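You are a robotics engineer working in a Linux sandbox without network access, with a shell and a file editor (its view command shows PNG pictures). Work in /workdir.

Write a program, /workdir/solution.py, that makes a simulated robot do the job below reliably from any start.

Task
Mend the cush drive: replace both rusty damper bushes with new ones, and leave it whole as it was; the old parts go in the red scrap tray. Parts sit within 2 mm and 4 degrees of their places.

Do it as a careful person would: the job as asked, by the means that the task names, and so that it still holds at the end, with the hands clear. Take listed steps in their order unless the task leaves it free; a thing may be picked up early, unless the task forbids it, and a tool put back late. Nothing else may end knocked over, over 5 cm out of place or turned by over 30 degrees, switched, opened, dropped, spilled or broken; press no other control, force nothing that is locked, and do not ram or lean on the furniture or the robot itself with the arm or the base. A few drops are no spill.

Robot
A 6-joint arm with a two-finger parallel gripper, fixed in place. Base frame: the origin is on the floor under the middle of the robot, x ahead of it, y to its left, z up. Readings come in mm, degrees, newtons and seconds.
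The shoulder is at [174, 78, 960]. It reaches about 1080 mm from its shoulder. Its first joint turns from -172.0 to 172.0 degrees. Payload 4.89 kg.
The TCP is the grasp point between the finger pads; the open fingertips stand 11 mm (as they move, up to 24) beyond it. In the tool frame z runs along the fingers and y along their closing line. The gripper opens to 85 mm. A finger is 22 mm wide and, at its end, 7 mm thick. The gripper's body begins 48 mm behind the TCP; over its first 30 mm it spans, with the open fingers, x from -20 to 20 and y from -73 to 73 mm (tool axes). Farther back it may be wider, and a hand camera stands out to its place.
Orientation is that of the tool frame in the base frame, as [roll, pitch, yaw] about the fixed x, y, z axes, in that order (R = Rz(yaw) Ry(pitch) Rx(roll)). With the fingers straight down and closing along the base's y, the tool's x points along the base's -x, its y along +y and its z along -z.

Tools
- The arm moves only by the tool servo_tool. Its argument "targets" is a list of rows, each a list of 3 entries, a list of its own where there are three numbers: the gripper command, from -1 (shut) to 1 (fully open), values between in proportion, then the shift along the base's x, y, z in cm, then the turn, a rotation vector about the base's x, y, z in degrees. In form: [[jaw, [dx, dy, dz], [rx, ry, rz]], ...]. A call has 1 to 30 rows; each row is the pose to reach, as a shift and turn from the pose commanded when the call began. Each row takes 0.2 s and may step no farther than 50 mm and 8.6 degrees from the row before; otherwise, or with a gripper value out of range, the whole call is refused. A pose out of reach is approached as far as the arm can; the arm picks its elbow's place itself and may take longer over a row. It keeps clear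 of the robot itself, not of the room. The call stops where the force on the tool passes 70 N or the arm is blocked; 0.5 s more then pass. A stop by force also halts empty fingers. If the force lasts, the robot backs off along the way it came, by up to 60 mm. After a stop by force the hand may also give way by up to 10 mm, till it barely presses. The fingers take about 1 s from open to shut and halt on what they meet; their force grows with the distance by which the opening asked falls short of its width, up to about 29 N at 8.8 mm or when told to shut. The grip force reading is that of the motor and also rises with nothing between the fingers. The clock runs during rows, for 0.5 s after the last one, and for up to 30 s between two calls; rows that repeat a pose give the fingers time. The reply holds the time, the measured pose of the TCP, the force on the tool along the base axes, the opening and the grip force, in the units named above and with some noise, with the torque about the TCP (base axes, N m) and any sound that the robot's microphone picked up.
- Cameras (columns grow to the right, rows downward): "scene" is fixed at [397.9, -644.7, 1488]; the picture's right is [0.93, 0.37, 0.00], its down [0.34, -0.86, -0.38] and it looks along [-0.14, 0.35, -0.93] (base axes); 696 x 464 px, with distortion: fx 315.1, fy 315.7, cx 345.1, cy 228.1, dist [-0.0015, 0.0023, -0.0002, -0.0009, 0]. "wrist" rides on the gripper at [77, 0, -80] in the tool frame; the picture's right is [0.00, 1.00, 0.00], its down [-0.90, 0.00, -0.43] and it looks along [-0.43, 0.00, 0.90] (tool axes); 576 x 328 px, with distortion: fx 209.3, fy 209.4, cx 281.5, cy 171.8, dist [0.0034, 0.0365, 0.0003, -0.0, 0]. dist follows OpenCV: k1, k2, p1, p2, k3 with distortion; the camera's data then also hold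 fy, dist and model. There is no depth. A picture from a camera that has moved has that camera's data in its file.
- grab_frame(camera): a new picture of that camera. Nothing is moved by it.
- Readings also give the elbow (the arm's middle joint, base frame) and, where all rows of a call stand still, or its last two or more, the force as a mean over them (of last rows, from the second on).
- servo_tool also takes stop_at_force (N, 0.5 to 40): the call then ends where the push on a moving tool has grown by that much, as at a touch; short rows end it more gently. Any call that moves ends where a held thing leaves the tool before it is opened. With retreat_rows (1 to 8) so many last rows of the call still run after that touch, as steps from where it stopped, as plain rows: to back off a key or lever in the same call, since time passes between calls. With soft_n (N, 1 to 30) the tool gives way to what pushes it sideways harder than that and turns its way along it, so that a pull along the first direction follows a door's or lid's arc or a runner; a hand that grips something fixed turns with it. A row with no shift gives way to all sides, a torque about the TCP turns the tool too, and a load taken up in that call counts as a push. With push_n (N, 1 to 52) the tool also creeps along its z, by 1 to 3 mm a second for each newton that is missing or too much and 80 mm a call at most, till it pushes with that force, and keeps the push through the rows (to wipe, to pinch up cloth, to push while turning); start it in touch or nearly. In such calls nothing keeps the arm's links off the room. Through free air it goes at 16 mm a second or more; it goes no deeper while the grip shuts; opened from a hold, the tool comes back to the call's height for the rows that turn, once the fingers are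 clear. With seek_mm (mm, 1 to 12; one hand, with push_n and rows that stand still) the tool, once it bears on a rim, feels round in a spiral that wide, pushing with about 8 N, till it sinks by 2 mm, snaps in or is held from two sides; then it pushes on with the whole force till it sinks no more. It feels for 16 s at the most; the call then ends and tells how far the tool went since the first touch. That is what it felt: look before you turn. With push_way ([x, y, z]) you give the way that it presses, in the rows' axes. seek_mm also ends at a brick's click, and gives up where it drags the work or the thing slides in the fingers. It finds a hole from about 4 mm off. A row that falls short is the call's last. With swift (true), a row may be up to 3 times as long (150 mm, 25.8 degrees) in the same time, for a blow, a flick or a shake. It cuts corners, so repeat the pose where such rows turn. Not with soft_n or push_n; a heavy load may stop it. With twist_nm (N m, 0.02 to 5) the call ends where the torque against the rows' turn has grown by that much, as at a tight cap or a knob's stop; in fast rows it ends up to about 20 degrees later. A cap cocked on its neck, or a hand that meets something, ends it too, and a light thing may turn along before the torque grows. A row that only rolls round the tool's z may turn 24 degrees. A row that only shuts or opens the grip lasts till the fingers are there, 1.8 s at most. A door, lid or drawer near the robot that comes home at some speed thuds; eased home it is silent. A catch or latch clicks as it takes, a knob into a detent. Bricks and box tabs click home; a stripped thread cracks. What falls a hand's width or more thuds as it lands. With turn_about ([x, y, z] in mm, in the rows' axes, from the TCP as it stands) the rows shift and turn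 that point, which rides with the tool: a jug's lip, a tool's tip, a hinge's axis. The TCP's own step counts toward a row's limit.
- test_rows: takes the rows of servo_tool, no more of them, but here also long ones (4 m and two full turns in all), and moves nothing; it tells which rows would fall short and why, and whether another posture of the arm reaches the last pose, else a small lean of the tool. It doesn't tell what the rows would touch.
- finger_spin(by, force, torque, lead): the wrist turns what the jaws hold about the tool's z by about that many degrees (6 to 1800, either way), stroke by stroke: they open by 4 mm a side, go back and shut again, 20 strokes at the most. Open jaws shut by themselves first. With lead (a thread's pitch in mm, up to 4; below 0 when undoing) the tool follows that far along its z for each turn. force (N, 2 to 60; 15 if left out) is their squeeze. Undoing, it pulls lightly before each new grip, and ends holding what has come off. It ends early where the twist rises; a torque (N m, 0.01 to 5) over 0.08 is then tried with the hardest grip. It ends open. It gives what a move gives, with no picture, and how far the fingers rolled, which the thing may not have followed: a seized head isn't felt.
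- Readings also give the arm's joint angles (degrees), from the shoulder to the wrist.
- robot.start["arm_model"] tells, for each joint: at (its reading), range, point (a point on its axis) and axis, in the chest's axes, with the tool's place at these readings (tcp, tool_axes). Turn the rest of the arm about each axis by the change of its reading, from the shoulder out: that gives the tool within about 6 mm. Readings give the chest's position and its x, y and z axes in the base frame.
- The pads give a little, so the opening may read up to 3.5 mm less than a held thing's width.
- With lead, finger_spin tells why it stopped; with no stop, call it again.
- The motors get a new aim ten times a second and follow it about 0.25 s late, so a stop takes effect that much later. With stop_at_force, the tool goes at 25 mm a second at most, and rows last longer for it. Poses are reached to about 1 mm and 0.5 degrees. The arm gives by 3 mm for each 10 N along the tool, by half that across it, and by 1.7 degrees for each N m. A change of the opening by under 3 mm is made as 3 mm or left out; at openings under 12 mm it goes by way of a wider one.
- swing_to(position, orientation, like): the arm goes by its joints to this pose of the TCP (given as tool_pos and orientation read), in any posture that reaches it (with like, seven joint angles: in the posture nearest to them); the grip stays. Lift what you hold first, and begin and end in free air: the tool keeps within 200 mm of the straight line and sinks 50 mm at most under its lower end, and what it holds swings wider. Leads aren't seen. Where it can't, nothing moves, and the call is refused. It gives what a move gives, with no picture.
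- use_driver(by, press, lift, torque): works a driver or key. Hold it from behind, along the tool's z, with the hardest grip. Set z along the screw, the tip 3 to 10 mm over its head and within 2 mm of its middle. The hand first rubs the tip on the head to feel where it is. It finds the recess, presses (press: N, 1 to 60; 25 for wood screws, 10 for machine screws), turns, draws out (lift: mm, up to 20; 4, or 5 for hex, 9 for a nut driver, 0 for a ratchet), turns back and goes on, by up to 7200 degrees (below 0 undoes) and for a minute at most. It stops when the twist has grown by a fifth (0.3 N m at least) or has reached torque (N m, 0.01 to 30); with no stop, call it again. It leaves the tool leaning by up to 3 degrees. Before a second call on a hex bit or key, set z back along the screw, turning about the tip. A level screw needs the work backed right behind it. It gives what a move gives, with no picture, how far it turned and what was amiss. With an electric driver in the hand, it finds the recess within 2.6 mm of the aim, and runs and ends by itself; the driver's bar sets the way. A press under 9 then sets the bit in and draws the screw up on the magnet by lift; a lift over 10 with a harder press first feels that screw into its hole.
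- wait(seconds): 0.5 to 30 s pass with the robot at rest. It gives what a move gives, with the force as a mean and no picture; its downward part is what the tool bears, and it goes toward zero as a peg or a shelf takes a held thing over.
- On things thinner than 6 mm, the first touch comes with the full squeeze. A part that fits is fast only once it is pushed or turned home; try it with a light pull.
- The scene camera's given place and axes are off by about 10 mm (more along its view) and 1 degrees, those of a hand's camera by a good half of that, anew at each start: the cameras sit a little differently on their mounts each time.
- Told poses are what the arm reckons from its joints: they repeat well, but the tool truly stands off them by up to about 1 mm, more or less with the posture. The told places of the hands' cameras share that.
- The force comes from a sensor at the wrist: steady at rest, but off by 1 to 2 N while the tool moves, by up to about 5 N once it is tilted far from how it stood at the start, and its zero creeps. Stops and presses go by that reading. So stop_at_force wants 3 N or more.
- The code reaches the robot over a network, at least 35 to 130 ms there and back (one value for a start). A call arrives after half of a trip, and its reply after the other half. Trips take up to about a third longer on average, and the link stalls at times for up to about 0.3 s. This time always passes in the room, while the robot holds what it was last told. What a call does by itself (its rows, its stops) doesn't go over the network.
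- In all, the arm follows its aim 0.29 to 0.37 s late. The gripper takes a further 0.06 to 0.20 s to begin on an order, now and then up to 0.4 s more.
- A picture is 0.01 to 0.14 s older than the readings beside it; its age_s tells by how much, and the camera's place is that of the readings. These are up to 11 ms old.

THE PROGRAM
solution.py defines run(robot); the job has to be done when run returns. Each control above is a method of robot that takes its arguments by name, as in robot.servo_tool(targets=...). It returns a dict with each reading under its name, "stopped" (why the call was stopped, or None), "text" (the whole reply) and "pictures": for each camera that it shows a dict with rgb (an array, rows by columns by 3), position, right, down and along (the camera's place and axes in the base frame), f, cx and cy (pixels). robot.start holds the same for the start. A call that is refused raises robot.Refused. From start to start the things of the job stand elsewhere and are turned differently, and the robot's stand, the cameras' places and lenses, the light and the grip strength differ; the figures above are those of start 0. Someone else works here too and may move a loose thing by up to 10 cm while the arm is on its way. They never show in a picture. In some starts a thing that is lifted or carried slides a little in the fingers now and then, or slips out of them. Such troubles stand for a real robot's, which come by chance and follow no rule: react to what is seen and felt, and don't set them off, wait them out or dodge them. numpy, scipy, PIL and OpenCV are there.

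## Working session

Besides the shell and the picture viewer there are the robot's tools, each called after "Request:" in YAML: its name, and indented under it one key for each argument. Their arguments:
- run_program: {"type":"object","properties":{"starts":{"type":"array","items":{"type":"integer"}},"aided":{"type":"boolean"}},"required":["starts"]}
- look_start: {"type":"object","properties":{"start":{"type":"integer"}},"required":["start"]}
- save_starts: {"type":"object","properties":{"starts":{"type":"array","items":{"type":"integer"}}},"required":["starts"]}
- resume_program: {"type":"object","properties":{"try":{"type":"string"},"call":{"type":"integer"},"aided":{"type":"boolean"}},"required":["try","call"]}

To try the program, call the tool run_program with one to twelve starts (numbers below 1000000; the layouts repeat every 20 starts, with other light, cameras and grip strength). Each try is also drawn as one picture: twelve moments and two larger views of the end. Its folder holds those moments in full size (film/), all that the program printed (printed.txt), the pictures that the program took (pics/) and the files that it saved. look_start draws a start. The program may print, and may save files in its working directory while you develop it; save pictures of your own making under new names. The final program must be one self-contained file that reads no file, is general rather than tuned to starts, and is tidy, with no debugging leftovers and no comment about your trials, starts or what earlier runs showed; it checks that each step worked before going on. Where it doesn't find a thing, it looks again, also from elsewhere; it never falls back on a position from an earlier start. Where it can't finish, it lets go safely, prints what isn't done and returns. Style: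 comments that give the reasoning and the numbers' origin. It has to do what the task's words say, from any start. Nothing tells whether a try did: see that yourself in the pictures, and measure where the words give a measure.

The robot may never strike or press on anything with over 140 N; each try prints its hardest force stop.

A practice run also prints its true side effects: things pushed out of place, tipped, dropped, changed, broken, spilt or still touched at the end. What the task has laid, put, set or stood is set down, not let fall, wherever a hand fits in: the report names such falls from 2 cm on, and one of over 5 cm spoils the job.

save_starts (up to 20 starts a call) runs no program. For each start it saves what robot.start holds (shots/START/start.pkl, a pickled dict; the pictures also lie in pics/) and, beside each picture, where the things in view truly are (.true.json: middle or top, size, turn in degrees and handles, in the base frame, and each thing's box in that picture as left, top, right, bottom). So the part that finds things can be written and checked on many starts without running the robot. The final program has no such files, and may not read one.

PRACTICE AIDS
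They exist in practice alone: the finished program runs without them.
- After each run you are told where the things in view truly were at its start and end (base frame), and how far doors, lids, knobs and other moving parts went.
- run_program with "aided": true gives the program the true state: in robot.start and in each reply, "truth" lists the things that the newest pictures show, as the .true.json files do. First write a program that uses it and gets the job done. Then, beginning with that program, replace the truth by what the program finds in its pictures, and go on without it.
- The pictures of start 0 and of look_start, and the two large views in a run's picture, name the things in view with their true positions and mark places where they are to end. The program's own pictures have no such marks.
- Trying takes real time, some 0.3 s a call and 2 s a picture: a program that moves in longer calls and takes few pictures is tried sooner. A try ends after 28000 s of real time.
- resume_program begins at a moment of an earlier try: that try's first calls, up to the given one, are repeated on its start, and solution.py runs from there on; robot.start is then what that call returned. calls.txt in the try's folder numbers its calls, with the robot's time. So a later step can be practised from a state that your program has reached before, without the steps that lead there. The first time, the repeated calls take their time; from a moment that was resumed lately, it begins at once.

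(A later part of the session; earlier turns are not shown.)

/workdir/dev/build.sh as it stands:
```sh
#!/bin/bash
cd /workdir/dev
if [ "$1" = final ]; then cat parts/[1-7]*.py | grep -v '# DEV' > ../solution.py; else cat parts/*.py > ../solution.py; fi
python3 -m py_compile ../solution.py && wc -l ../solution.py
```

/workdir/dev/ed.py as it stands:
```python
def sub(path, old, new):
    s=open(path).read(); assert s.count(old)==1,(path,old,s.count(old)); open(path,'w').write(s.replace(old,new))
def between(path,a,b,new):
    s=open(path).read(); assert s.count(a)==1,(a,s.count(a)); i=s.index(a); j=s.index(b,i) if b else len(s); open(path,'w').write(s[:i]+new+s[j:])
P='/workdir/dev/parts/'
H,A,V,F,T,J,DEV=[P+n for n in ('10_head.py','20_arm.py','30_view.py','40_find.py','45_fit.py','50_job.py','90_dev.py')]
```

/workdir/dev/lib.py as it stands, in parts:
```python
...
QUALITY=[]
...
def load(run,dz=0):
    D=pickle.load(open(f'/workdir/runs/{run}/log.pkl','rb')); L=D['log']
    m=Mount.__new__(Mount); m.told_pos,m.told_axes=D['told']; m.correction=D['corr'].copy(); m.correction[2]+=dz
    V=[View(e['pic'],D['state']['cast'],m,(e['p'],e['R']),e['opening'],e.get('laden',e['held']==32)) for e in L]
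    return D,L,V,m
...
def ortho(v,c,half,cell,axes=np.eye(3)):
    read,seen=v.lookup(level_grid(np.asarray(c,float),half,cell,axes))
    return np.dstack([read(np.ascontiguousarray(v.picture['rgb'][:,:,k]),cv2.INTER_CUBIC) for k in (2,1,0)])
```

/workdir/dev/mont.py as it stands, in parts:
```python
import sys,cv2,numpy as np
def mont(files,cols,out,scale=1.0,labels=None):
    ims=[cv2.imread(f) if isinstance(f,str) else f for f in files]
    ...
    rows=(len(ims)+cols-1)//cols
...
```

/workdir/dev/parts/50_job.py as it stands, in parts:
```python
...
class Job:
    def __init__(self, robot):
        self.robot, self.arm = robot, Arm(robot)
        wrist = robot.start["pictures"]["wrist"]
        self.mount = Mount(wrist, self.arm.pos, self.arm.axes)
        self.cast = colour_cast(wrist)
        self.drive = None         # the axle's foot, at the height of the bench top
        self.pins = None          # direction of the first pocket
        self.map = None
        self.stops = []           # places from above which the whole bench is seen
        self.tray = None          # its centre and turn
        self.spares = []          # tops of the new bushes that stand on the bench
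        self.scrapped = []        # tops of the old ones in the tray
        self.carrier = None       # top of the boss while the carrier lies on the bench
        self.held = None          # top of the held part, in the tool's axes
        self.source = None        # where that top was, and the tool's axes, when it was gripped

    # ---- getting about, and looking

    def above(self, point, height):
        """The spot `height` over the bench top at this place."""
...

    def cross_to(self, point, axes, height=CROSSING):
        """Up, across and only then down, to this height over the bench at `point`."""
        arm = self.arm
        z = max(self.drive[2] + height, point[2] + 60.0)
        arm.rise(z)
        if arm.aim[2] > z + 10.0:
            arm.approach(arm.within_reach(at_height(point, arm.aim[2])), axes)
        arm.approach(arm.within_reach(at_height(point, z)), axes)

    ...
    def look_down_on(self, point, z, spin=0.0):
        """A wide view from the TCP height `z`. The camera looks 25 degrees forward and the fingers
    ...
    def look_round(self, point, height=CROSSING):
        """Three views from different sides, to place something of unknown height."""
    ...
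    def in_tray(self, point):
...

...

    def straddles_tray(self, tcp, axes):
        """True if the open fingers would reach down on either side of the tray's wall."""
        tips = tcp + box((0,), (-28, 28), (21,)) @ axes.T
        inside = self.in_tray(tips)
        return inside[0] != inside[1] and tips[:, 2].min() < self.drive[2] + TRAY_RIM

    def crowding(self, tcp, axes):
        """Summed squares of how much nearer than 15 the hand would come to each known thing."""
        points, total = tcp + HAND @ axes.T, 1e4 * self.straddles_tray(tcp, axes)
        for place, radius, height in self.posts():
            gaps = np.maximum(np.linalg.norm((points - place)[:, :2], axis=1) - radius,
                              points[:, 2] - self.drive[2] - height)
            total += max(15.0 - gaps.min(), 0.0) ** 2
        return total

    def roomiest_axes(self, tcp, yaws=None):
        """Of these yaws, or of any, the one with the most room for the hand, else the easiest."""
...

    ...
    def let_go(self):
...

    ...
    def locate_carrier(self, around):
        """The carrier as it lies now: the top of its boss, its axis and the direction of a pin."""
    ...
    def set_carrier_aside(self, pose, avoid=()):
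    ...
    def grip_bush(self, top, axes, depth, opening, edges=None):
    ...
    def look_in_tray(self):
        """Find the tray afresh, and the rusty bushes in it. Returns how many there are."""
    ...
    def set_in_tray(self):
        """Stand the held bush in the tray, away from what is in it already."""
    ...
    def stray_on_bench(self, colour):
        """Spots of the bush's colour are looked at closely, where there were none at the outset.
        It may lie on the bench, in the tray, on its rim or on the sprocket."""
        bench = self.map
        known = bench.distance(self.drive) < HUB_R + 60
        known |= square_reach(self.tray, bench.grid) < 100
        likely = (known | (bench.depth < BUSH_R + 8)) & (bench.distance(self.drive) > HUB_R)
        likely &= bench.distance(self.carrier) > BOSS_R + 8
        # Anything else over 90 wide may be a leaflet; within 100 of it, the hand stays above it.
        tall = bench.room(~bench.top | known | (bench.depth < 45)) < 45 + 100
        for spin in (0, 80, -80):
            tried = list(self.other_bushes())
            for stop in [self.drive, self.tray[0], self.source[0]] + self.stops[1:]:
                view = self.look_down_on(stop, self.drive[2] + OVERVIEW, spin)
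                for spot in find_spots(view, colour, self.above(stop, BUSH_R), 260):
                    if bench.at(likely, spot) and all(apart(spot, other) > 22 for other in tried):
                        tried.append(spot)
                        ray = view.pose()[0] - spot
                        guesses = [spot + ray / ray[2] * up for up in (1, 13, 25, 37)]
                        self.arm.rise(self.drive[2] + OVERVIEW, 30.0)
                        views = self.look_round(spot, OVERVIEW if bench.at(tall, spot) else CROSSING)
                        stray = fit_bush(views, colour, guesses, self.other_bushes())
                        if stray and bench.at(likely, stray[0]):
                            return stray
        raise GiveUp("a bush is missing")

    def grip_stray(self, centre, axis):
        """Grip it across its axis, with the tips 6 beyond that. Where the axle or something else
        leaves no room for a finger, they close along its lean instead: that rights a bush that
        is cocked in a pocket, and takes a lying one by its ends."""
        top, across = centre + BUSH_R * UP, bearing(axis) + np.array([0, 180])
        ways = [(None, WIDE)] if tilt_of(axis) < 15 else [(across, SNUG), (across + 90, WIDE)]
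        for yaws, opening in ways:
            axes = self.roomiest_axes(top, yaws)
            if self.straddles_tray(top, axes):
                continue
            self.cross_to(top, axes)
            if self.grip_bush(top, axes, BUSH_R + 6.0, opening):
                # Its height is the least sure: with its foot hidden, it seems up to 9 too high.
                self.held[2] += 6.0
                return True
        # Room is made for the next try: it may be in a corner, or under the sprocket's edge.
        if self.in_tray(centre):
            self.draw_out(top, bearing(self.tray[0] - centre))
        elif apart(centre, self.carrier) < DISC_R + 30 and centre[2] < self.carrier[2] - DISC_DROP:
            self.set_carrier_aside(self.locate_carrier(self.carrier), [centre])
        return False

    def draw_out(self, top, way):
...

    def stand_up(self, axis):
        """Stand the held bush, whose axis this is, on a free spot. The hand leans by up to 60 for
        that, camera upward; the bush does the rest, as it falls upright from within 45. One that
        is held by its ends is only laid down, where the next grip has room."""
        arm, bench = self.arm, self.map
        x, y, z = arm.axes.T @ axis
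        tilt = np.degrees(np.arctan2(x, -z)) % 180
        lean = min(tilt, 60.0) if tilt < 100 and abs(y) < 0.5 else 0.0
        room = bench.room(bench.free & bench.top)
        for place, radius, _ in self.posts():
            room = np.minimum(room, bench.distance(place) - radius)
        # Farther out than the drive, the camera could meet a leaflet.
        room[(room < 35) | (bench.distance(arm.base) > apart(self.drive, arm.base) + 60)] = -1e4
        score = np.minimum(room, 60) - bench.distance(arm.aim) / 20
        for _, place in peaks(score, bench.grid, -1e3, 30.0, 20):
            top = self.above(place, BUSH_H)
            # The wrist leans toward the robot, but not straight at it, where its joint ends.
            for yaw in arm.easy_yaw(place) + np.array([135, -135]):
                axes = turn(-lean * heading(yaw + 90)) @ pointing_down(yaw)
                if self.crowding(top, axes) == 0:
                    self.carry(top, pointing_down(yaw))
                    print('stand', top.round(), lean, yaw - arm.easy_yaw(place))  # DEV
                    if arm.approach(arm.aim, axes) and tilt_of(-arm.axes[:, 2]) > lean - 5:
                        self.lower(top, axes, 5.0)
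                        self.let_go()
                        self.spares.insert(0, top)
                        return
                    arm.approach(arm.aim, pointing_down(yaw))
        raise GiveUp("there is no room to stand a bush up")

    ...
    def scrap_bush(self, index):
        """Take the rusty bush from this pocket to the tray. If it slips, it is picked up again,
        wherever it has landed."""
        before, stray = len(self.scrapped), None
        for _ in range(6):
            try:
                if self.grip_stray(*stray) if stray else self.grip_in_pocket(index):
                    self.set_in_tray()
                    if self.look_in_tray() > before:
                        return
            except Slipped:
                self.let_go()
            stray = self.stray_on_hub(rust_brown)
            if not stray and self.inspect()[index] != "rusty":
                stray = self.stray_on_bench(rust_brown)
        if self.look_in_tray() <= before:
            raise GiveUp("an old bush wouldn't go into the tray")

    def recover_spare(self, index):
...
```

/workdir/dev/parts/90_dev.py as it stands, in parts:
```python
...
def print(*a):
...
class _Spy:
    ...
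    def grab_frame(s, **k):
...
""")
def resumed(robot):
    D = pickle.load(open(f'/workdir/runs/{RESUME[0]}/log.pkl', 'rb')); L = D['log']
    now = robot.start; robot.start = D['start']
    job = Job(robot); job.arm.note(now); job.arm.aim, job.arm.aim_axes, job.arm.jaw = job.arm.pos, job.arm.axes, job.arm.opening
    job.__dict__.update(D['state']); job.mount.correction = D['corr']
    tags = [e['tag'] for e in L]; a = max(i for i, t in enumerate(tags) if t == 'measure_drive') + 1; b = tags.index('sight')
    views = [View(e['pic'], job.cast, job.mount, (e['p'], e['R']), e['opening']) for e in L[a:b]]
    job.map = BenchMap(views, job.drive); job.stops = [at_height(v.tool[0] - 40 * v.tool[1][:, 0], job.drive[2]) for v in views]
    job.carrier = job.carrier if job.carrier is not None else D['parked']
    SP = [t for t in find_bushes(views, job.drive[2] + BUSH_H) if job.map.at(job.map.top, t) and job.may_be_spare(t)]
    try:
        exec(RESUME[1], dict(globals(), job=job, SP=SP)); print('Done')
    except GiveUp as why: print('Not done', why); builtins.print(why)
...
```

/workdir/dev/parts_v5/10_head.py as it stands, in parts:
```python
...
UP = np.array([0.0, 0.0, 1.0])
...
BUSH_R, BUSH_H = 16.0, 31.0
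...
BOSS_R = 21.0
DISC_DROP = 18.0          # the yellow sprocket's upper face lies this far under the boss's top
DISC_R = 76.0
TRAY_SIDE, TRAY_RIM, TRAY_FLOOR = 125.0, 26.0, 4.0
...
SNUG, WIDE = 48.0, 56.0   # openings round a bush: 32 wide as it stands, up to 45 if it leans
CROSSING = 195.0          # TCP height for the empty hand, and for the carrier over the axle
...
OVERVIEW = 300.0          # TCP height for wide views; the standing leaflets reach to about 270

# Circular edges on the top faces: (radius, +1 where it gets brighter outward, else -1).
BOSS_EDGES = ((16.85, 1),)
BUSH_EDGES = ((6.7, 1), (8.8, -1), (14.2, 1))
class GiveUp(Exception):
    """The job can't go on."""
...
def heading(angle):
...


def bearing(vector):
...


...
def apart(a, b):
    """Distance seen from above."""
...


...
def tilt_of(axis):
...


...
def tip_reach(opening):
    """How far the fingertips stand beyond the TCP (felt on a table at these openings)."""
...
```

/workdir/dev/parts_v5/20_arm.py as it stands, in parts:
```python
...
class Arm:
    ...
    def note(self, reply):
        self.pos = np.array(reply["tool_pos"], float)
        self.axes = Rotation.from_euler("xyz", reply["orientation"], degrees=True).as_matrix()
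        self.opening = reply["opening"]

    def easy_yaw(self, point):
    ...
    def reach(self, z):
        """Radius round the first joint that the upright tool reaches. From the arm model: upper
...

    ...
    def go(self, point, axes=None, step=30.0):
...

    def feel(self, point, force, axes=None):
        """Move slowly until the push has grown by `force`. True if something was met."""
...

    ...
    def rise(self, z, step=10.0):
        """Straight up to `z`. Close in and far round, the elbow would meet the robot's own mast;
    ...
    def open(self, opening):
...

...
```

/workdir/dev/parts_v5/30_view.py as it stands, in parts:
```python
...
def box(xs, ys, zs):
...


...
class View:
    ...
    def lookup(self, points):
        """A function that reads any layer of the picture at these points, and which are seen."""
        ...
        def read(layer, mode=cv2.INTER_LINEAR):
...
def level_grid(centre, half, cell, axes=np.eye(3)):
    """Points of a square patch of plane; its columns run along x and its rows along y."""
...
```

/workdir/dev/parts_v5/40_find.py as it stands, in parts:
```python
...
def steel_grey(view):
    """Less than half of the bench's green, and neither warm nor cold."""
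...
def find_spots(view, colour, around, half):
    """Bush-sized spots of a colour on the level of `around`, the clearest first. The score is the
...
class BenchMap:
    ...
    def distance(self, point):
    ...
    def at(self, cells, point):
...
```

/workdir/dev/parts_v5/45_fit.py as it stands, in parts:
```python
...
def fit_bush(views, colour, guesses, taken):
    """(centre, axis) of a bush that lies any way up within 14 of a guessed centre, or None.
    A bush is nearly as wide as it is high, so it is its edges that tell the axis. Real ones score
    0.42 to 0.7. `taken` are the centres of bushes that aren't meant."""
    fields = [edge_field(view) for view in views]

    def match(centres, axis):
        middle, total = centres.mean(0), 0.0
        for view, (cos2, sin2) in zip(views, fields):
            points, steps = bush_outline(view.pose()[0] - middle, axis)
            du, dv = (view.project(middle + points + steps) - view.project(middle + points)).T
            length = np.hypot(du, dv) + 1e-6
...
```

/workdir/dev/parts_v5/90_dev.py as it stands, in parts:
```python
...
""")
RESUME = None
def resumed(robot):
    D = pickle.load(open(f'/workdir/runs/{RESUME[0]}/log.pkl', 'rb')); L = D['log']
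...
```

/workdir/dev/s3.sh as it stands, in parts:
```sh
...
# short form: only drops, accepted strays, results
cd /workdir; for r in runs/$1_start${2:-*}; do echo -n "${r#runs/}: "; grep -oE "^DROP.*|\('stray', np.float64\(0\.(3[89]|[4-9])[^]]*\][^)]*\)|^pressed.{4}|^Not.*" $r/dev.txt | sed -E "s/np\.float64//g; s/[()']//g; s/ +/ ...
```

```bash
cd /workdir && cat dev/lib.py | head -40; ls runs/042_start55/pics | sed -n 1,6p; ls runs/042_start55/pics | grep -c png
```

```text
import pickle,json,time,sys,glob,os
QUALITY=[]
for f in sorted(glob.glob('/workdir/dev/parts/[1-7]*.py')): exec(compile(open(f).read(),f,'exec'))
from mont import mont
def load(run,dz=0):
    D=pickle.load(open(f'/workdir/runs/{run}/log.pkl','rb')); L=D['log']
    m=Mount.__new__(Mount); m.told_pos,m.told_axes=D['told']; m.correction=D['corr'].copy(); m.correction[2]+=dz
    V=[View(e['pic'],D['state']['cast'],m,(e['p'],e['R']),e['opening'],e.get('laden',e['held']==32)) for e in L]
    return D,L,V,m
def bgr(v): return v.picture['rgb'][:,:,::-1].copy()
def ortho(v,c,half,cell,axes=np.eye(3)):
    read,seen=v.lookup(level_grid(np.asarray(c,float),half,cell,axes))
    return np.dstack([read(np.ascontiguousarray(v.picture['rgb'][:,:,k]),cv2.INTER_CUBIC) for k in (2,1,0)])
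1006_wrist.json
1006_wrist.png
1008_wrist.json
1008_wrist.png
1010_wrist.json
1010_wrist.png
3660
```

```bash
cd /workdir/dev && cat > t60.py <<'E'
from lib import *
D=pickle.load(open('/workdir/runs/042_start55/log.pkl','rb')); D['log']=D['log'][:90]; pickle.dump(D,open('/workdir/runs/042_start55/log.pkl','wb'))
D,L,V,m=load('042_start55')
drive=D['state']['drive']; print(D['state']['scrapped'], D['state']['tray'])
ims=[]
for i in (26,69,76):
    v=V[i]; c=np.array([500,-5,drive[2]+16.])
    sp=find_spots(v,steel_grey,c,260); print(i,[(s.round()[:2].tolist()) for s in sp if apart(s,c)<100], QUALITY[-1])
    o=ortho(v,c,90,0.5); read,seen=v.lookup(level_grid(c,90,0.5)); g=(read(steel_grey(v))*255).astype(np.uint8)
    ims.append(np.vstack([o,np.dstack([g]*3)]))
cv2.imwrite('/tmp/a.png',np.hstack(ims))
E
python3 t60.py; rm -rf ../runs/042_start55/pics
```

```text
Traceback (most recent call last):
  File "/workdir/dev/t60.py", line 2, in <module>
    D=pickle.load(open('/workdir/runs/042_start55/log.pkl','rb')); D['log']=D['log'][:90]; pickle.dump(D,open('/workdir/runs/042_start55/log.pkl','wb'))
EOFError: Ran out of input
```

View /tmp/a.png

```text
The path /tmp/a.png does not exist. Please provide a valid path.
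```

```bash
cd /workdir && rm runs/042_start55/log.pkl; ls runs/042_start55/film
```

```text
00_276s.png
01_544s.png
02_830s.png
03_1571s.png
04_2942s.png
05_4457s.png
06_5478s.png
07_7464s.png
08_10166s.png
09_13147s.png
10_14577s.png
11_16348s.png
```

View /workdir/runs/042_start55/film.png

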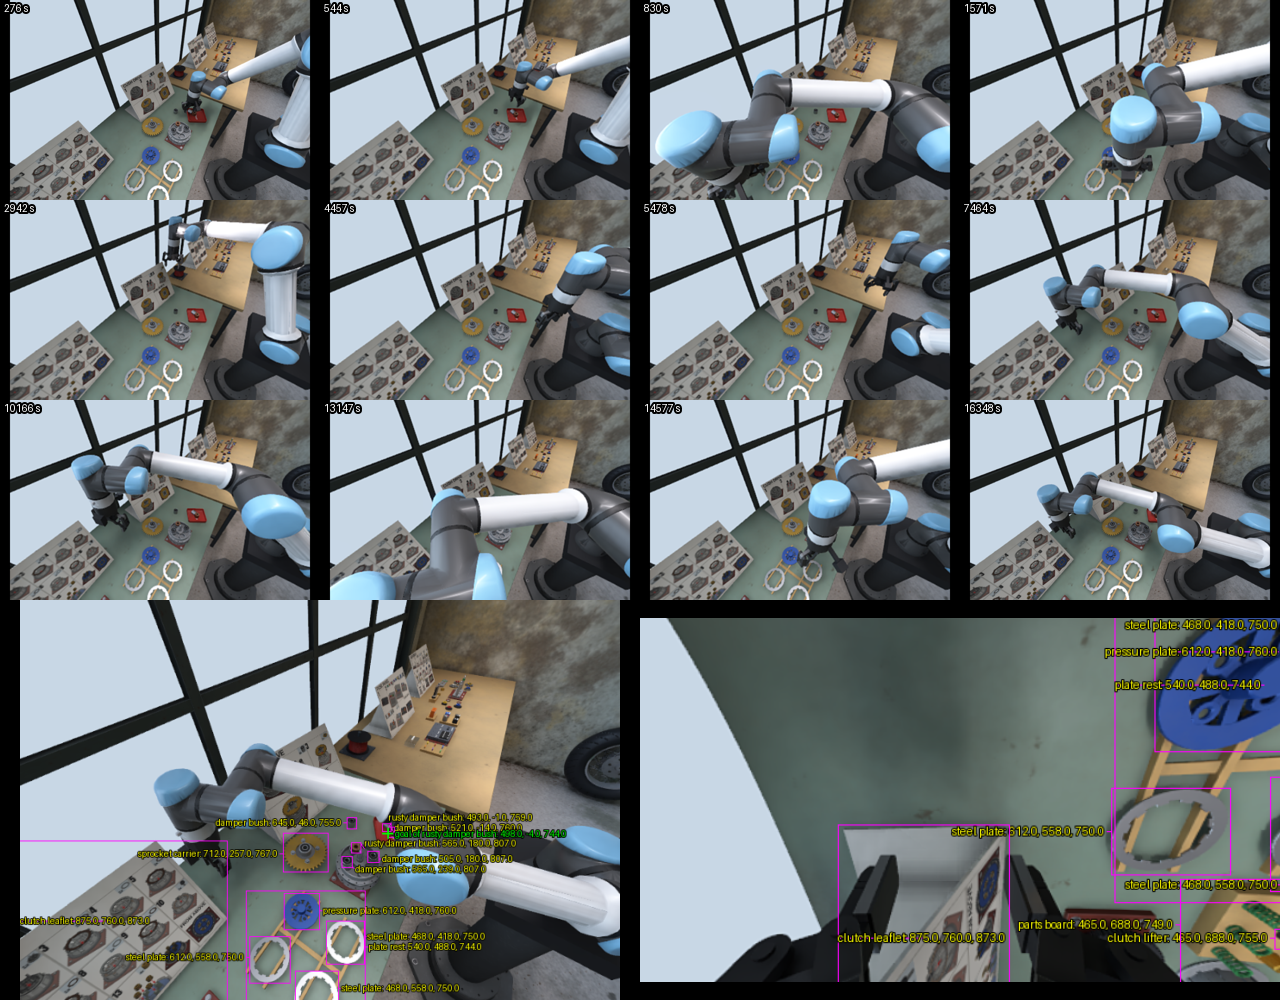

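```bash
cd /workdir && for f in runs/0{2[5-9],3*,40,41}_start*/dev.txt; do sed -E 's/np\.float64//g' $f | grep -oE "\('stray', \(0\.(3[89]|4[0-4]?)\), \((0\.[4-9][0-9]*|1\.0)\), [^)]*\)" | sed "s|^|${f:5:14} |"; done | head -50
```

```text
034_start125/d ('stray', (0.39), (0.74), [188.6, 661.8, 830.5], 21, -87)
035_start125/d ('stray', (0.39), (0.73), [188.3, 661.6, 830.4], 22, -86)
037_start40/de ('stray', (0.38), (0.77), [335.2, -657.4, 830.7], 34, -148)
037_start48/de ('stray', (0.42), (1.0), [538.0, -616.9, 783.9], 1, 108)
037_start48/de ('stray', (0.42), (1.0), [541.1, -616.8, 783.8], 8, -146)
037_start48/de ('stray', (0.43), (1.0), [540.5, -618.7, 784.0], 7, 136)
037_start49/de ('stray', (0.4), (1.0), [606.9, 240.8, 783.1], 24, -149)
038_start46/de ('stray', (0.39), (0.8), [237.9, 631.0, 831.4], 93, -94)
038_start48/de ('stray', (0.4), (0.69), [535.2, -553.0, 831.0], 15, 155)
038_start56/de ('stray', (0.39), (0.72), [435.7, -648.6, 830.1], 25, 163)
038_start56/de ('stray', (0.42), (0.66), [109.3, -798.8, 756.0], 94, 82)
038_start56/de ('stray', (0.39), (0.66), [109.3, -798.7, 756.7], 94, 82)
038_start56/de ('stray', (0.43), (0.66), [109.2, -799.0, 757.1], 95, 82)
038_start56/de ('stray', (0.38), (0.64), [108.5, -799.2, 757.3], 94, 83)
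038_start56/de ('stray', (0.41), (0.99), [440.9, -718.6, 782.7], 8, 171)
038_start56/de ('stray', (0.41), (0.66), [109.1, -799.1, 757.4], 95, 83)
038_start56/de ('stray', (0.39), (0.65), [108.9, -798.8, 757.5], 93, 82)
038_start56/de ('stray', (0.41), (0.65), [109.1, -798.9, 757.0], 95, 83)
038_start56/de ('stray', (0.43), (0.66), [109.3, -799.0, 757.0], 95, 83)
038_start56/de ('stray', (0.42), (0.66), [109.5, -799.4, 756.9], 95, 83)
038_start64/de ('stray', (0.41), (0.76), [655.9, 241.8, 832.2], 15, 102)
039_start56/de ('stray', (0.41), (0.65), [109.9, -798.5, 755.7], 93, 80)
040_start65/de ('stray', (0.43), (1.0), [230.6, 712.6, 783.7], 4, -112)
040_start65/de ('stray', (0.42), (1.0), [229.3, 712.8, 783.8], 4, -81)
040_start65/de ('stray', (0.43), (1.0), [229.1, 713.5, 783.6], 5, -94)
```

```bash
cd /workdir/dev && python3 - <<'E'
from ed import *
between(J,"    def grip_stray(self","    def stand_up(self",'''    def grip_stray(self, centre, axis):
        """Grip it across its axis, with the tips 6 beyond that. Where the axle or something else
        leaves no room for a finger, they close along its lean instead: that rights a bush that
        is cocked in a pocket, and takes a lying one by its ends."""
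        top, across = centre + BUSH_R * UP, bearing(axis) + np.array([0, 180])
        ways = [(across, SNUG), (across + 90, WIDE if tilt_of(axis) < 70 else SNUG)]
        for yaws, opening in ways if tilt_of(axis) > 15 else [(None, WIDE)]:
            axes, depth = self.roomiest_axes(top, yaws), BUSH_R + 6.0
            if self.straddles_tray(top, axes):
                # The tips then stay over the rim, above which a bush in the tray stands out by 9.
                depth = top[2] - self.drive[2] - TRAY_RIM - 1.0
            self.cross_to(top, axes)
            if self.grip_bush(top, axes, depth, opening):
                # Its height is the least sure: with its foot hidden, it seems up to 9 too high.
                self.held[2] += 6.0
                return True
        # If it has rolled under the sprocket's edge, the carrier has to make way for the next try.
        if apart(centre, self.carrier) < DISC_R + 30 and centre[2] < self.carrier[2] - DISC_DROP:
            self.set_carrier_aside(self.locate_carrier(self.carrier), [centre])
        return False

''')
between(J,"    def straddles_tray(self","    def crowding(self",'''    def straddles_tray(self, tcp, axes):
        """True if the open fingers would come down on the tray's wall, or on either side of it."""
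        tips = tcp + box((-11, 11), (-33, 33), (21,)) @ axes.T
        inside = self.in_tray(tips)
        return inside.any() and not inside.all() and tips[:, 2].min() < self.drive[2] + TRAY_RIM

''')
sub(J,'''        likely &= bench.distance(self.carrier) > BOSS_R + 8
''','''        likely &= bench.distance(self.carrier) > BOSS_R + 8
        likely &= bench.distance(self.arm.base) < self.arm.reach(self.drive[2] + BUSH_H) + 10
''')
sub(J,'''        arm = self.arm
        picture = self.robot.grab_frame(camera="wrist")["pictures"]["wrist"]
''','''        arm = self.arm
        if arm.clock > PATIENCE:
            raise GiveUp("looking and trying again has gone on for too long")
        picture = self.robot.grab_frame(camera="wrist")["pictures"]["wrist"]
''')
sub(A,'''        self.opening = reply["opening"]
''','''        self.opening, self.clock = reply["opening"], reply["clock"]
''')
sub(H,'''
# Circular edges''','''PATIENCE = 2400.0         # seconds; the job takes about 400, a search for a lost bush up to 600

# Circular edges''')
sub(T,'''Real ones score
    0.42 to 0.7. `taken`''','''Real ones score
    0.38 to 0.7. `taken`''')
E
./build.sh; grep -n "def box" -A4 parts/*.py
```

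```text
1651 ../solution.py
parts/30_view.py:21:def box(xs, ys, zs):
parts/30_view.py-22-    return np.array([[x, y, z] for x in xs for y in ys for z in zs], float)
parts/30_view.py-23-
parts/30_view.py-24-
parts/30_view.py-25-class Mount:
```

Request:
resume_program:
  try: "040_start55"
  call: 159
  aided: true

```text
start 55: the program ran to its end; ended at 1694 s after 548 calls; force stops 0; side effects: cush worn is still touched; picture: runs/043_start55/film.png
truly, at the start (base frame, mm): damper bush middle [639.0, -77.0, 755.0], turned 114.0 degrees; damper bush middle [645.0, 46.0, 755.0], turned -138.0 degrees; sprocket carrier middle [535.0, 210.0, 829.0], turned -90.0 degrees; cush scrap top [498.0, -4.0, 744.0], turned 121.0 degrees; steel plate middle [468.0, 418.0, 750.0], turned -69.0 degrees; pressure plate middle [612.0, 418.0, 760.0], turned -80.0 degrees; plate rest middle [540.0, 488.0, 744.0], turned -90.0 degrees; red scrap tray middle [498.0, -4.0, 753.0], turned 121.0 degrees; steel plate middle [468.0, 558.0, 750.0], turned -83.0 degrees
truly, at the end (base frame, mm): damper bush middle [552.0, -18.0, 760.0], turned -77.0 degrees; damper bush middle [565.0, 239.0, 807.0], turned -90.0 degrees; damper bush middle [645.0, 46.0, 755.0], turned -138.0 degrees; damper bush middle [505.0, 180.0, 807.0], turned -90.0 degrees; sprocket carrier middle [712.0, 257.0, 767.0], turned -90.0 degrees; rusty damper bush middle [565.0, 180.0, 807.0], turned -90.0 degrees; rusty damper bush middle [518.0, -11.0, 759.0], turned -52.0 degrees; cush scrap top [500.0, -6.0, 744.0], turned 121.0 degrees; red scrap tray middle [500.0, -6.0, 753.0], turned 121.0 degrees; cush drive leaflet middle [878.0, 45.0, 873.0], turned -97.0 degrees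; pressure plate middle [612.0, 418.0, 760.0], turned -80.0 degrees; steel plate middle [468.0, 418.0, 750.0], turned -69.0 degrees
[array([644.4      ,  46.8      , 770.6307159])] [] (array([495.87340312,  -6.11619133, 739.6307159 ]), np.float64(30.0))
1 [712.00718701 257.45885495 792.83838235]
Not done 1693.6
a new bush wouldn't go home
```

```bash
cd /workdir; grep -E "stand|grip_bush|shut_on|pressed|stray|lower" runs/043_start55/dev.txt | cut -c1-170 | head -40
```

```text
pressed -4.330715898249878
   q [('stray', np.float64(0.32), np.float64(0.91), [510.4, 175.0, 833.7], 21, -46)]
 28 grip_bush n=1  p=[551.8, -9.6, 934.6] o=[-179.9, 0.2, 173.0] F=[0.4, -1.3, 0.4] w=47.9 g=0.1  
 29 grip_bush n=30 {'stop_at_force': 5.0} p=[551.7, -9.8, 859.6] o=[-179.9, 0.1, 173.0] F=[1.0, -0.8, -0.2] w=47.9 g=0.0  
 30 grip_bush n=28 {'stop_at_force': 5.0} p=[551.7, -9.4, 789.3] o=[-179.9, 0.2, 173.0] F=[0.6, -0.5, 0.4] w=47.9 g=0.1  
 31 shut_on n=1  p=[553.7, -10.6, 798.9] o=[-179.9, 0.3, 173.0] F=[0.8, 0.5, 22.2] w=0.0 g=17.8  
 35 grip_bush n=1  p=[551.2, -10.1, 931.4] o=[179.8, -0.3, -96.8] F=[1.0, -0.6, -0.3] w=48.3 g=0.0  
 36 grip_bush n=30 {'stop_at_force': 5.0} p=[551.3, -9.8, 857.6] o=[179.8, -0.3, -96.8] F=[1.2, -1.3, 0.6] w=48.3 g=0.0  
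 37 grip_bush n=28 {'stop_at_force': 5.0} p=[552.2, -10.1, 795.8] o=[179.8, -0.2, -96.8] F=[1.0, -0.6, 1.8] w=48.3 g=0.0 stopped in row 28: the force on the tool changed 
   q [('stray', np.float64(0.62), np.float64(0.71), [551.7, -9.9, 757.3], 77, -7)]
pressed -3.4307158982497867
   q [('stray', np.float64(0.31), np.float64(0.9), [509.8, 174.4, 834.6], 22, -48)]
 62 grip_bush n=1  p=[552.6, -10.1, 934.7] o=[179.9, -0.1, 174.7] F=[0.9, -1.0, 0.1] w=48.3 g=0.0  
 63 grip_bush n=30 {'stop_at_force': 5.0} p=[552.2, -10.3, 860.8] o=[179.9, -0.2, 174.7] F=[1.0, -1.3, 1.1] w=48.3 g=0.0  
 64 grip_bush n=29 {'stop_at_force': 5.0} p=[552.3, -10.0, 789.6] o=[179.9, -0.2, 174.7] F=[0.4, -0.9, 0.6] w=48.3 g=0.1  
 65 shut_on n=1  p=[554.4, -12.3, 798.6] o=[-179.7, 0.3, 174.7] F=[-1.4, -3.2, 28.1] w=6.8 g=24.5  
 69 grip_bush n=1  p=[551.5, -10.0, 931.4] o=[179.7, 0.0, -95.5] F=[1.1, -0.3, 0.3] w=48.3 g=0.0  
 70 grip_bush n=30 {'stop_at_force': 5.0} p=[551.8, -9.9, 857.2] o=[179.7, 0.0, -95.5] F=[1.0, -1.0, 0.7] w=48.3 g=0.1  
 71 grip_bush n=28 {'stop_at_force': 5.0} p=[552.4, -10.0, 795.7] o=[179.7, 0.0, -95.5] F=[1.0, -0.4, 0.9] w=48.3 g=0.6 stopped in row 27: the force on the tool changed b
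   q [('stray', np.float64(0.64), np.float64(0.72), [552.2, -10.2, 758.0], 78, -5)]
pressed -3.730715898249855
   q [('stray', np.float64(0.33), np.float64(0.96), [564.3, 227.9, 828.2], 59, 122)]
 96 grip_bush n=1  p=[553.5, -11.7, 935.0] o=[-179.9, 0.1, 176.2] F=[0.7, -0.3, 0.2] w=48.3 g=0.0  
 97 grip_bush n=30 {'stop_at_force': 5.0} p=[552.8, -11.6, 860.8] o=[-179.9, 0.1, 176.2] F=[1.0, 0.0, 0.1] w=48.3 g=0.0  
 98 grip_bush n=29 {'stop_at_force': 5.0} p=[553.4, -11.7, 789.8] o=[-179.9, 0.1, 176.2] F=[0.4, -1.0, 0.8] w=48.3 g=0.0  
 99 shut_on n=1  p=[555.0, -13.4, 799.0] o=[-179.2, 0.4, 176.2] F=[0.3, 0.0, 19.0] w=3.0 g=15.7  
 103 grip_bush n=1  p=[553.0, -11.4, 931.7] o=[179.9, -0.2, -93.9] F=[0.7, -0.5, -0.1] w=48.3 g=0.0  
 104 grip_bush n=30 {'stop_at_force': 5.0} p=[552.8, -11.9, 857.5] o=[179.9, -0.2, -93.9] F=[0.6, -0.1, 0.7] w=48.3 g=0.2  
 105 grip_bush n=28 {'stop_at_force': 5.0} p=[553.1, -11.6, 795.9] o=[179.8, -0.2, -93.9] F=[1.3, -0.4, 1.8] w=48.3 g=0.0 stopped in row 27: the force on the tool changed
   q [('stray', np.float64(0.65), np.float64(0.71), [553.3, -11.7, 758.4], 77, -4)]
pressed -4.230715898249855
   q [('stray', np.float64(0.31), np.float64(0.95), [564.4, 229.0, 828.7], 58, 123)]
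 130 grip_bush n=1  p=[553.9, -11.8, 934.9] o=[-179.8, 0.1, 176.9] F=[0.6, -1.0, 0.4] w=48.3 g=0.1  
 131 grip_bush n=30 {'stop_at_force': 5.0} p=[554.0, -12.2, 860.8] o=[-179.8, 0.1, 176.9] F=[0.7, -1.1, 0.8] w=48.3 g=0.0  
 132 grip_bush n=29 {'stop_at_force': 5.0} p=[554.0, -12.0, 789.7] o=[-179.8, 0.1, 176.9] F=[1.1, -0.6, 1.1] w=48.3 g=0.0  
 133 shut_on n=1  p=[555.4, -12.3, 798.7] o=[179.9, 0.2, 176.9] F=[-0.2, -0.5, 22.5] w=0.0 g=18.0  
 137 grip_bush n=1  p=[553.1, -12.2, 931.4] o=[-179.9, 0.1, -93.1] F=[1.1, -0.7, 0.5] w=48.3 g=0.0  
 138 grip_bush n=30 {'stop_at_force': 5.0} p=[553.7, -12.1, 857.0] o=[-180.0, 0.1, -93.1] F=[0.8, -0.8, 0.7] w=48.3 g=0.1  
 139 grip_bush n=28 {'stop_at_force': 5.0} p=[554.1, -12.0, 795.9] o=[-180.0, 0.0, -93.1] F=[0.7, -0.4, 1.9] w=48.3 g=0.0 stopped in row 27: the force on the tool changed
   q [('stray', np.float64(0.65), np.float64(0.71), [553.7, -11.9, 757.9], 78, -3)]
```

```bash
cd /workdir/dev && python3 - <<'E'
from ed import *
between(J,"    def grip_stray(self","    def stand_up(self",'''    def grip_stray(self, centre, axis):
        """Grip it across its axis, with the tips 6 beyond that. Where the axle or something else
        leaves no room for a finger, they close along its lean instead: that rights a bush that
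        is cocked in a pocket, and takes a lying one by its ends."""
        top, across = centre + BUSH_R * UP, bearing(axis) + np.array([0, 180])
        ways = [(None, WIDE)] if tilt_of(axis) < 15 else [(across, SNUG), (across + 90, WIDE)]
        for yaws, opening in ways:
            axes = self.roomiest_axes(top, yaws)
            if self.straddles_tray(top, axes):
                continue
            self.cross_to(top, axes)
            if self.grip_bush(top, axes, BUSH_R + 6.0, opening):
                # Its height is the least sure: with its foot hidden, it seems up to 9 too high.
                self.held[2] += 6.0
                return True
        # Room is made for the next try: it may be in a corner, or under the sprocket's edge.
        if self.in_tray(centre):
            self.draw_from_wall(top)
        elif apart(centre, self.carrier) < DISC_R + 30 and centre[2] < self.carrier[2] - DISC_DROP:
            self.set_carrier_aside(self.locate_carrier(self.carrier), [centre])
        return False

    def draw_from_wall(self, top):
        """Press on a bush in the tray with the fingertips, and draw it toward the middle."""
        arm = self.arm
        touch = top + tip_reach(20) * UP
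        self.cross_to(touch, self.roomiest_axes(touch))
        arm.open(12)
        if arm.feel(touch - 6 * UP, 4.0):
            arm.go(arm.aim - 3.0 * UP)        # the arm gives by 3 for 10 N
            arm.feel(arm.aim + 24.0 * heading(bearing(self.tray[0] - top)), 20.0)
        arm.rise(self.drive[2] + CROSSING)
        arm.open(85)
        self.look_in_tray()                   # it may have pushed another one along

''')
E
./build.sh; grep -n "def look_in_tray" -A18 parts/50_job.py
```

```text
1665 ../solution.py
526:    def look_in_tray(self):
527-        """Find the tray afresh, and the rusty bushes in it. Returns how many there are."""
528-        arm = self.arm
529-        for spin in (0, 70, -70):
530-            centre = self.tray[0]
531-            axes = pointing_down(arm.easy_yaw(centre) + spin)
532-            self.cross_to(centre - 20 * axes[:, 0], axes)
533-            view = self.look(laden=bool(arm.holding))
534-            tray = find_tray([view], centre, 200, self.drive)
535-            if tray:
536-                middle = self.above(tray[0], TRAY_FLOOR + BUSH_H - 3)
537-                self.scrapped = [spot for spot in find_spots(view, rust_brown, middle, 110)
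538-                                 if square_reach(tray, spot) < TRAY_SIDE / 2 - 8]
539-                self.tray = tray
540-                return len(self.scrapped)
541-        raise GiveUp("the scrap tray is no longer found")
542-
543-    def set_in_tray(self):
544-        """Stand the held bush in the tray, away from what is in it already."""
```

```bash
cd /workdir/dev && python3 - <<'E'
from ed import *
sub(J,'''                    self.set_in_tray()
                    if self.look_in_tray() > before:
                        return
            except Slipped:
                self.let_go()
''','''                    self.set_in_tray()
                    self.look_in_tray()
            except Slipped:
                self.let_go()
            if len(self.scrapped) > before:
                return
''')
sub(J,'''        if self.look_in_tray() <= before:
            raise GiveUp("an old bush wouldn't go into the tray")
''','''        raise GiveUp("an old bush wouldn't go into the tray")
''')
sub(J,'''"""Find the tray afresh, and the rusty bushes in it. Returns how many there are."""''','''"""Find the tray afresh, and the rusty bushes in it."""''')
sub(J,'''                return len(self.scrapped)
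''','''                return
''')
E
./build.sh; grep -n "look_in_tray" parts/50_job.py
```

```text
1665 ../solution.py
526:    def look_in_tray(self):
557:            self.look_in_tray()
687:        self.look_in_tray()                   # it may have pushed another one along
729:                    self.look_in_tray()
771:        self.look_in_tray()
```

Request:
resume_program:
  try: "040_start55"
  call: 159
  aided: true

```text
start 55: the program ran to its end; ended at 1459 s after 573 calls; force stops 0; side effects: none; picture: runs/044_start55/film.png
truly, at the start (base frame, mm): damper bush middle [639.0, -77.0, 755.0], turned 114.0 degrees; damper bush middle [645.0, 46.0, 755.0], turned -138.0 degrees; sprocket carrier middle [535.0, 210.0, 829.0], turned -90.0 degrees; cush scrap top [498.0, -4.0, 744.0], turned 121.0 degrees; steel plate middle [468.0, 418.0, 750.0], turned -69.0 degrees; pressure plate middle [612.0, 418.0, 760.0], turned -80.0 degrees; plate rest middle [540.0, 488.0, 744.0], turned -90.0 degrees; red scrap tray middle [498.0, -4.0, 753.0], turned 121.0 degrees; steel plate middle [468.0, 558.0, 750.0], turned -83.0 degrees
truly, at the end (base frame, mm): damper bush middle [505.0, 240.0, 807.0], turned -169.0 degrees; damper bush middle [565.0, 239.0, 807.0], turned -90.0 degrees; damper bush middle [645.0, 46.0, 755.0], turned -138.0 degrees; damper bush middle [505.0, 180.0, 807.0], turned -90.0 degrees; sprocket carrier middle [712.0, 257.0, 767.0], turned -90.0 degrees; rusty damper bush middle [565.0, 180.0, 807.0], turned -90.0 degrees; rusty damper bush middle [484.0, -1.0, 759.0], turned -55.0 degrees; cush scrap top [498.0, -4.0, 744.0], turned 121.0 degrees; pressure plate middle [612.0, 418.0, 760.0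], turned -80.0 degrees; steel plate middle [468.0, 418.0, 750.0], turned -69.0 degrees; red scrap tray middle [498.0, -4.0, 753.0], turned 121.0 degrees; plate rest middle [540.0, 488.0, 744.0], turned -90.0 degrees; cush drive leaflet middle [878.0, 45.0, 873.0], turned -97.0 degrees; steel plate middle [612.0, 558.0, 750.0], turned -55.0 degrees; steel plate middle [468.0, 558.0, 750.0], turned -83.0 degrees
[array([644.4      ,  46.8      , 770.6307159])] [] (array([495.87340312,  -6.11619133, 739.6307159 ]), np.float64(30.0))
1 [712.00718701 257.45885495 792.83838235]
SLIP carry 32.0 call 246 [  31. -327.   64.] from [  31. -328.   32.]
['sound', 'sound', 'sound', 'rusty']
Done 1459.0
```

```bash
cd /workdir; grep -E "stand|draw_from|shut_on|pressed|stray|lower" runs/044_start55/dev.txt | cut -c1-170 | head -40
```

```text
pressed -4.130715898249832
   q [('stray', np.float64(0.3), np.float64(0.9), [510.0, 174.2, 835.5], 22, -46)]
 28 draw_from_wall n=30 {'stop_at_force': 4.0} p=[551.8, -9.6, 860.9] o=[-179.8, 0.1, 164.0] F=[0.7, -0.4, 0.7] w=12.5 g=0.1  
 29 draw_from_wall n=28 {'stop_at_force': 4.0} p=[552.4, -9.8, 798.4] o=[-179.8, 0.1, 164.0] F=[0.9, -0.6, 1.0] w=12.5 g=0.3 stopped in row 28: the force on the tool chan
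 30 draw_from_wall n=1  p=[552.4, -10.3, 798.0] o=[-179.8, 0.3, 164.0] F=[1.8, 0.4, 6.9] w=12.9 g=0.9  
 31 draw_from_wall n=10 {'stop_at_force': 20.0} p=[528.9, -8.5, 797.3] o=[-179.8, 0.3, 163.9] F=[3.4, -0.8, 5.0] w=12.9 g=1.0  
 32 draw_from_wall n=14  p=[527.7, -8.2, 934.1] o=[-179.8, 0.1, 164.0] F=[0.0, -0.2, -0.9] w=12.5 g=0.2  
   q [('stray', np.float64(0.63), np.float64(0.71), [552.0, -9.9, 757.8], 78, -7)]
pressed -4.130715898249832
   q [('stray', np.float64(0.32), np.float64(0.97), [563.6, 228.0, 828.2], 60, 127)]
 64 draw_from_wall n=30 {'stop_at_force': 4.0} p=[536.1, -11.5, 860.0] o=[179.9, -0.2, 163.7] F=[1.4, -0.9, 0.6] w=12.2 g=0.0  
 65 draw_from_wall n=28 {'stop_at_force': 4.0} p=[536.1, -11.3, 797.8] o=[179.8, -0.2, 163.7] F=[1.0, -0.5, 0.7] w=12.2 g=0.4 stopped in row 27: the force on the tool cha
 66 draw_from_wall n=1  p=[535.9, -11.4, 797.4] o=[179.7, -0.1, 163.7] F=[1.8, 0.8, 7.3] w=12.5 g=1.5  
 67 draw_from_wall n=10 {'stop_at_force': 20.0} p=[513.1, -9.0, 797.2] o=[179.8, 0.1, 163.7] F=[3.6, -0.4, 7.9] w=12.9 g=1.5  
 68 draw_from_wall n=14  p=[511.4, -8.1, 934.0] o=[179.9, -0.2, 163.7] F=[0.4, -0.5, -0.7] w=12.2 g=0.1  
   q [('stray', np.float64(0.64), np.float64(0.7), [535.5, -11.6, 756.2], 89, -17)]
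pressed -4.130715898249832
   q [('stray', np.float64(0.33), np.float64(0.97), [563.5, 227.6, 827.9], 60, 128)]
 98 shut_on n=1  p=[517.9, -9.8, 773.3] o=[179.9, 0.0, 166.0] F=[0.5, -0.2, 0.8] w=31.5 g=27.9  
stand [ 565. -111.  771.] 0.0 135.0
 102 stand_up n=1  p=[565.1, -111.4, 824.6] o=[-179.8, 0.1, -57.5] F=[0.9, -0.3, -1.2] w=31.5 g=27.7  
 104 lower n=1  p=[565.2, -111.4, 824.7] o=[-179.8, 0.1, -57.5] F=[0.7, -0.3, -1.1] w=31.5 g=27.7  
 105 lower n=26 {'stop_at_force': 5.0} p=[564.7, -111.4, 769.1] o=[-179.8, 0.1, -57.5] F=[1.3, -0.3, 0.6] w=31.5 g=27.8 stopped in row 25: the force on the tool changed b
lower [ 0.1 -0.1 -8.3]
   q [('stray', np.float64(0.58), np.float64(0.66), [517.9, -10.1, 756.5], 78, -14)]
pressed -3.630715898249832
   q [('stray', np.float64(0.32), np.float64(0.97), [564.4, 227.5, 827.9], 61, 126)]
   q [('stray', np.float64(0.32), np.float64(1.0), [795.8, 41.7, 756.3], 87, -5)]
   q [('stray', np.float64(0.37), np.float64(0.19), [801.6, -7.3, 759.2], 95, 177)]
 143 stray_on_bench n=4  p=[344.2, 172.0, 1039.8] o=[-179.9, 0.1, -78.8] F=[0.3, -0.8, 0.2] w=85.1 g=0.1  
   q [('stray', np.float64(0.27), np.float64(0.76), [330.3, 179.7, 768.1], 74, -1)]
   q [('stray', np.float64(0.18), np.float64(0.32), [784.2, -43.8, 755.6], 38, 93)]
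 158 stray_on_bench n=4  p=[343.2, 455.6, 1040.4] o=[-179.8, 0.1, -52.1] F=[1.0, -0.9, -0.2] w=85.1 g=0.0  
   q [('stray', np.float64(0.24), np.float64(0.81), [335.2, 458.1, 753.7], 72, 3)]
   q [('stray', np.float64(0.79), np.float64(0.98), [712.0, 257.3, 779.3], 2, 152)]
 173 stray_on_bench n=4  p=[612.8, 214.3, 1040.7] o=[-180.0, 0.1, -88.8] F=[0.5, -0.1, 0.1] w=85.1 g=0.1  
   q [('stray', np.float64(0.31), np.float64(1.0), [585.2, 209.3, 790.7], 85, 47)]
 181 stray_on_bench n=4  p=[338.6, 199.6, 1039.4] o=[-179.9, 0.0, -74.2] F=[0.6, -1.2, -0.3] w=85.1 g=0.1  
   q [('stray', np.float64(0.25), np.float64(0.71), [333.4, 203.2, 754.9], 72, 0)]
   q [('stray', np.float64(0.21), np.float64(0.04), [776.6, 166.0, 757.0], 78, -6)]
```

```bash
cd /workdir/dev && python3 - <<'E'
from ed import *
sub(J,"lean = min(tilt, 60.0) if tilt < 100 and","lean = min(tilt, 60.0) if tilt < 105 and")
sub(J,'''when it was gripped

''','''when it was gripped
        self.released = None      # where the hand last parted with something

''')
sub(J,'''        arm = self.arm
        arm.open(arm.opening + 14)
''','''        arm = self.arm
        self.released = arm.pos
        arm.open(arm.opening + 14)
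''')
sub(J,'''        """Spots of the bush's colour are looked at closely, where there were none at the outset.
        It may lie on the bench, in the tray, on its rim or on the sprocket."""
        bench = self.map
''','''        """Spots of the bush's colour are looked at closely, the nearest to where it was lost first.
        It may lie on the bench, in the tray, on its rim or on the sprocket."""
        arm, bench = self.arm, self.map
''')
sub(J,'''bench.distance(self.arm.base) < self.arm.reach(self.drive[2] + BUSH_H) + 10''','''bench.distance(arm.base) < arm.reach(self.drive[2] + BUSH_H) + 10''')
sub(J,'''            for stop in [self.drive, self.tray[0], self.source[0]] + self.stops[1:]:
                view = self.look_down_on(stop, self.drive[2] + OVERVIEW, spin)
                for spot in find_spots(view, colour, self.above(stop, BUSH_R), 260):
''','''            for stop in [self.released, self.tray[0]] + self.stops:
                view = self.look_down_on(stop, self.drive[2] + OVERVIEW, spin)
                spots = find_spots(view, colour, self.above(stop, BUSH_R), 260)
                for spot in sorted(spots, key=lambda spot: apart(spot, self.released)):
''')
sub(J,'''                        self.arm.rise(self.drive[2] + OVERVIEW, 30.0)
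                        views = self.look_round(spot, OVERVIEW if bench.at(tall, spot) else CROSSING)
''','''                        arm.rise(self.drive[2] + OVERVIEW, 30.0)
                        height = OVERVIEW if bench.at(tall, spot) else CROSSING
                        views = self.look_round(spot, height)
''')
s=open(DEV).read(); s=s.replace("def resumed(robot):","RESUME = None\ndef resumed(robot):"); open(DEV,'w').write(s)
E
./build.sh; grep -n "def stray_on_bench" -A30 parts/50_job.py; awk 'length>100 && !/# DEV/ {print FILENAME": "FNR}' parts/[1-7]*
```

```text
1670 ../solution.py
629:    def stray_on_bench(self, colour):
630-        """Spots of the bush's colour are looked at closely, the nearest to where it was lost first.
631-        It may lie on the bench, in the tray, on its rim or on the sprocket."""
632-        arm, bench = self.arm, self.map
633-        known = bench.distance(self.drive) < HUB_R + 60
634-        known |= square_reach(self.tray, bench.grid) < 100
635-        likely = (known | (bench.depth < BUSH_R + 8)) & (bench.distance(self.drive) > HUB_R)
636-        likely &= bench.distance(self.carrier) > BOSS_R + 8
637-        likely &= bench.distance(arm.base) < arm.reach(self.drive[2] + BUSH_H) + 10
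638-        # Anything else over 90 wide may be a leaflet; within 100 of it, the hand stays above it.
639-        tall = bench.room(~bench.top | known | (bench.depth < 45)) < 45 + 100
640-        for spin in (0, 80, -80):
641-            tried = list(self.other_bushes())
642-            for stop in [self.released, self.tray[0]] + self.stops:
643-                view = self.look_down_on(stop, self.drive[2] + OVERVIEW, spin)
644-                spots = find_spots(view, colour, self.above(stop, BUSH_R), 260)
645-                for spot in sorted(spots, key=lambda spot: apart(spot, self.released)):
646-                    if bench.at(likely, spot) and all(apart(spot, other) > 22 for other in tried):
647-                        tried.append(spot)
648-                        ray = view.pose()[0] - spot
649-                        guesses = [spot + ray / ray[2] * up for up in (1, 13, 25, 37)]
650-                        arm.rise(self.drive[2] + OVERVIEW, 30.0)
651-                        height = OVERVIEW if bench.at(tall, spot) else CROSSING
652-                        views = self.look_round(spot, height)
653-                        stray = fit_bush(views, colour, guesses, self.other_bushes())
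654-                        if stray and bench.at(likely, stray[0]):
655-                            return stray
656-        raise GiveUp("a bush is missing")
657-
658-    def grip_stray(self, centre, axis):
659-        """Grip it across its axis, with the tips 6 beyond that. Where the axle or something else
```

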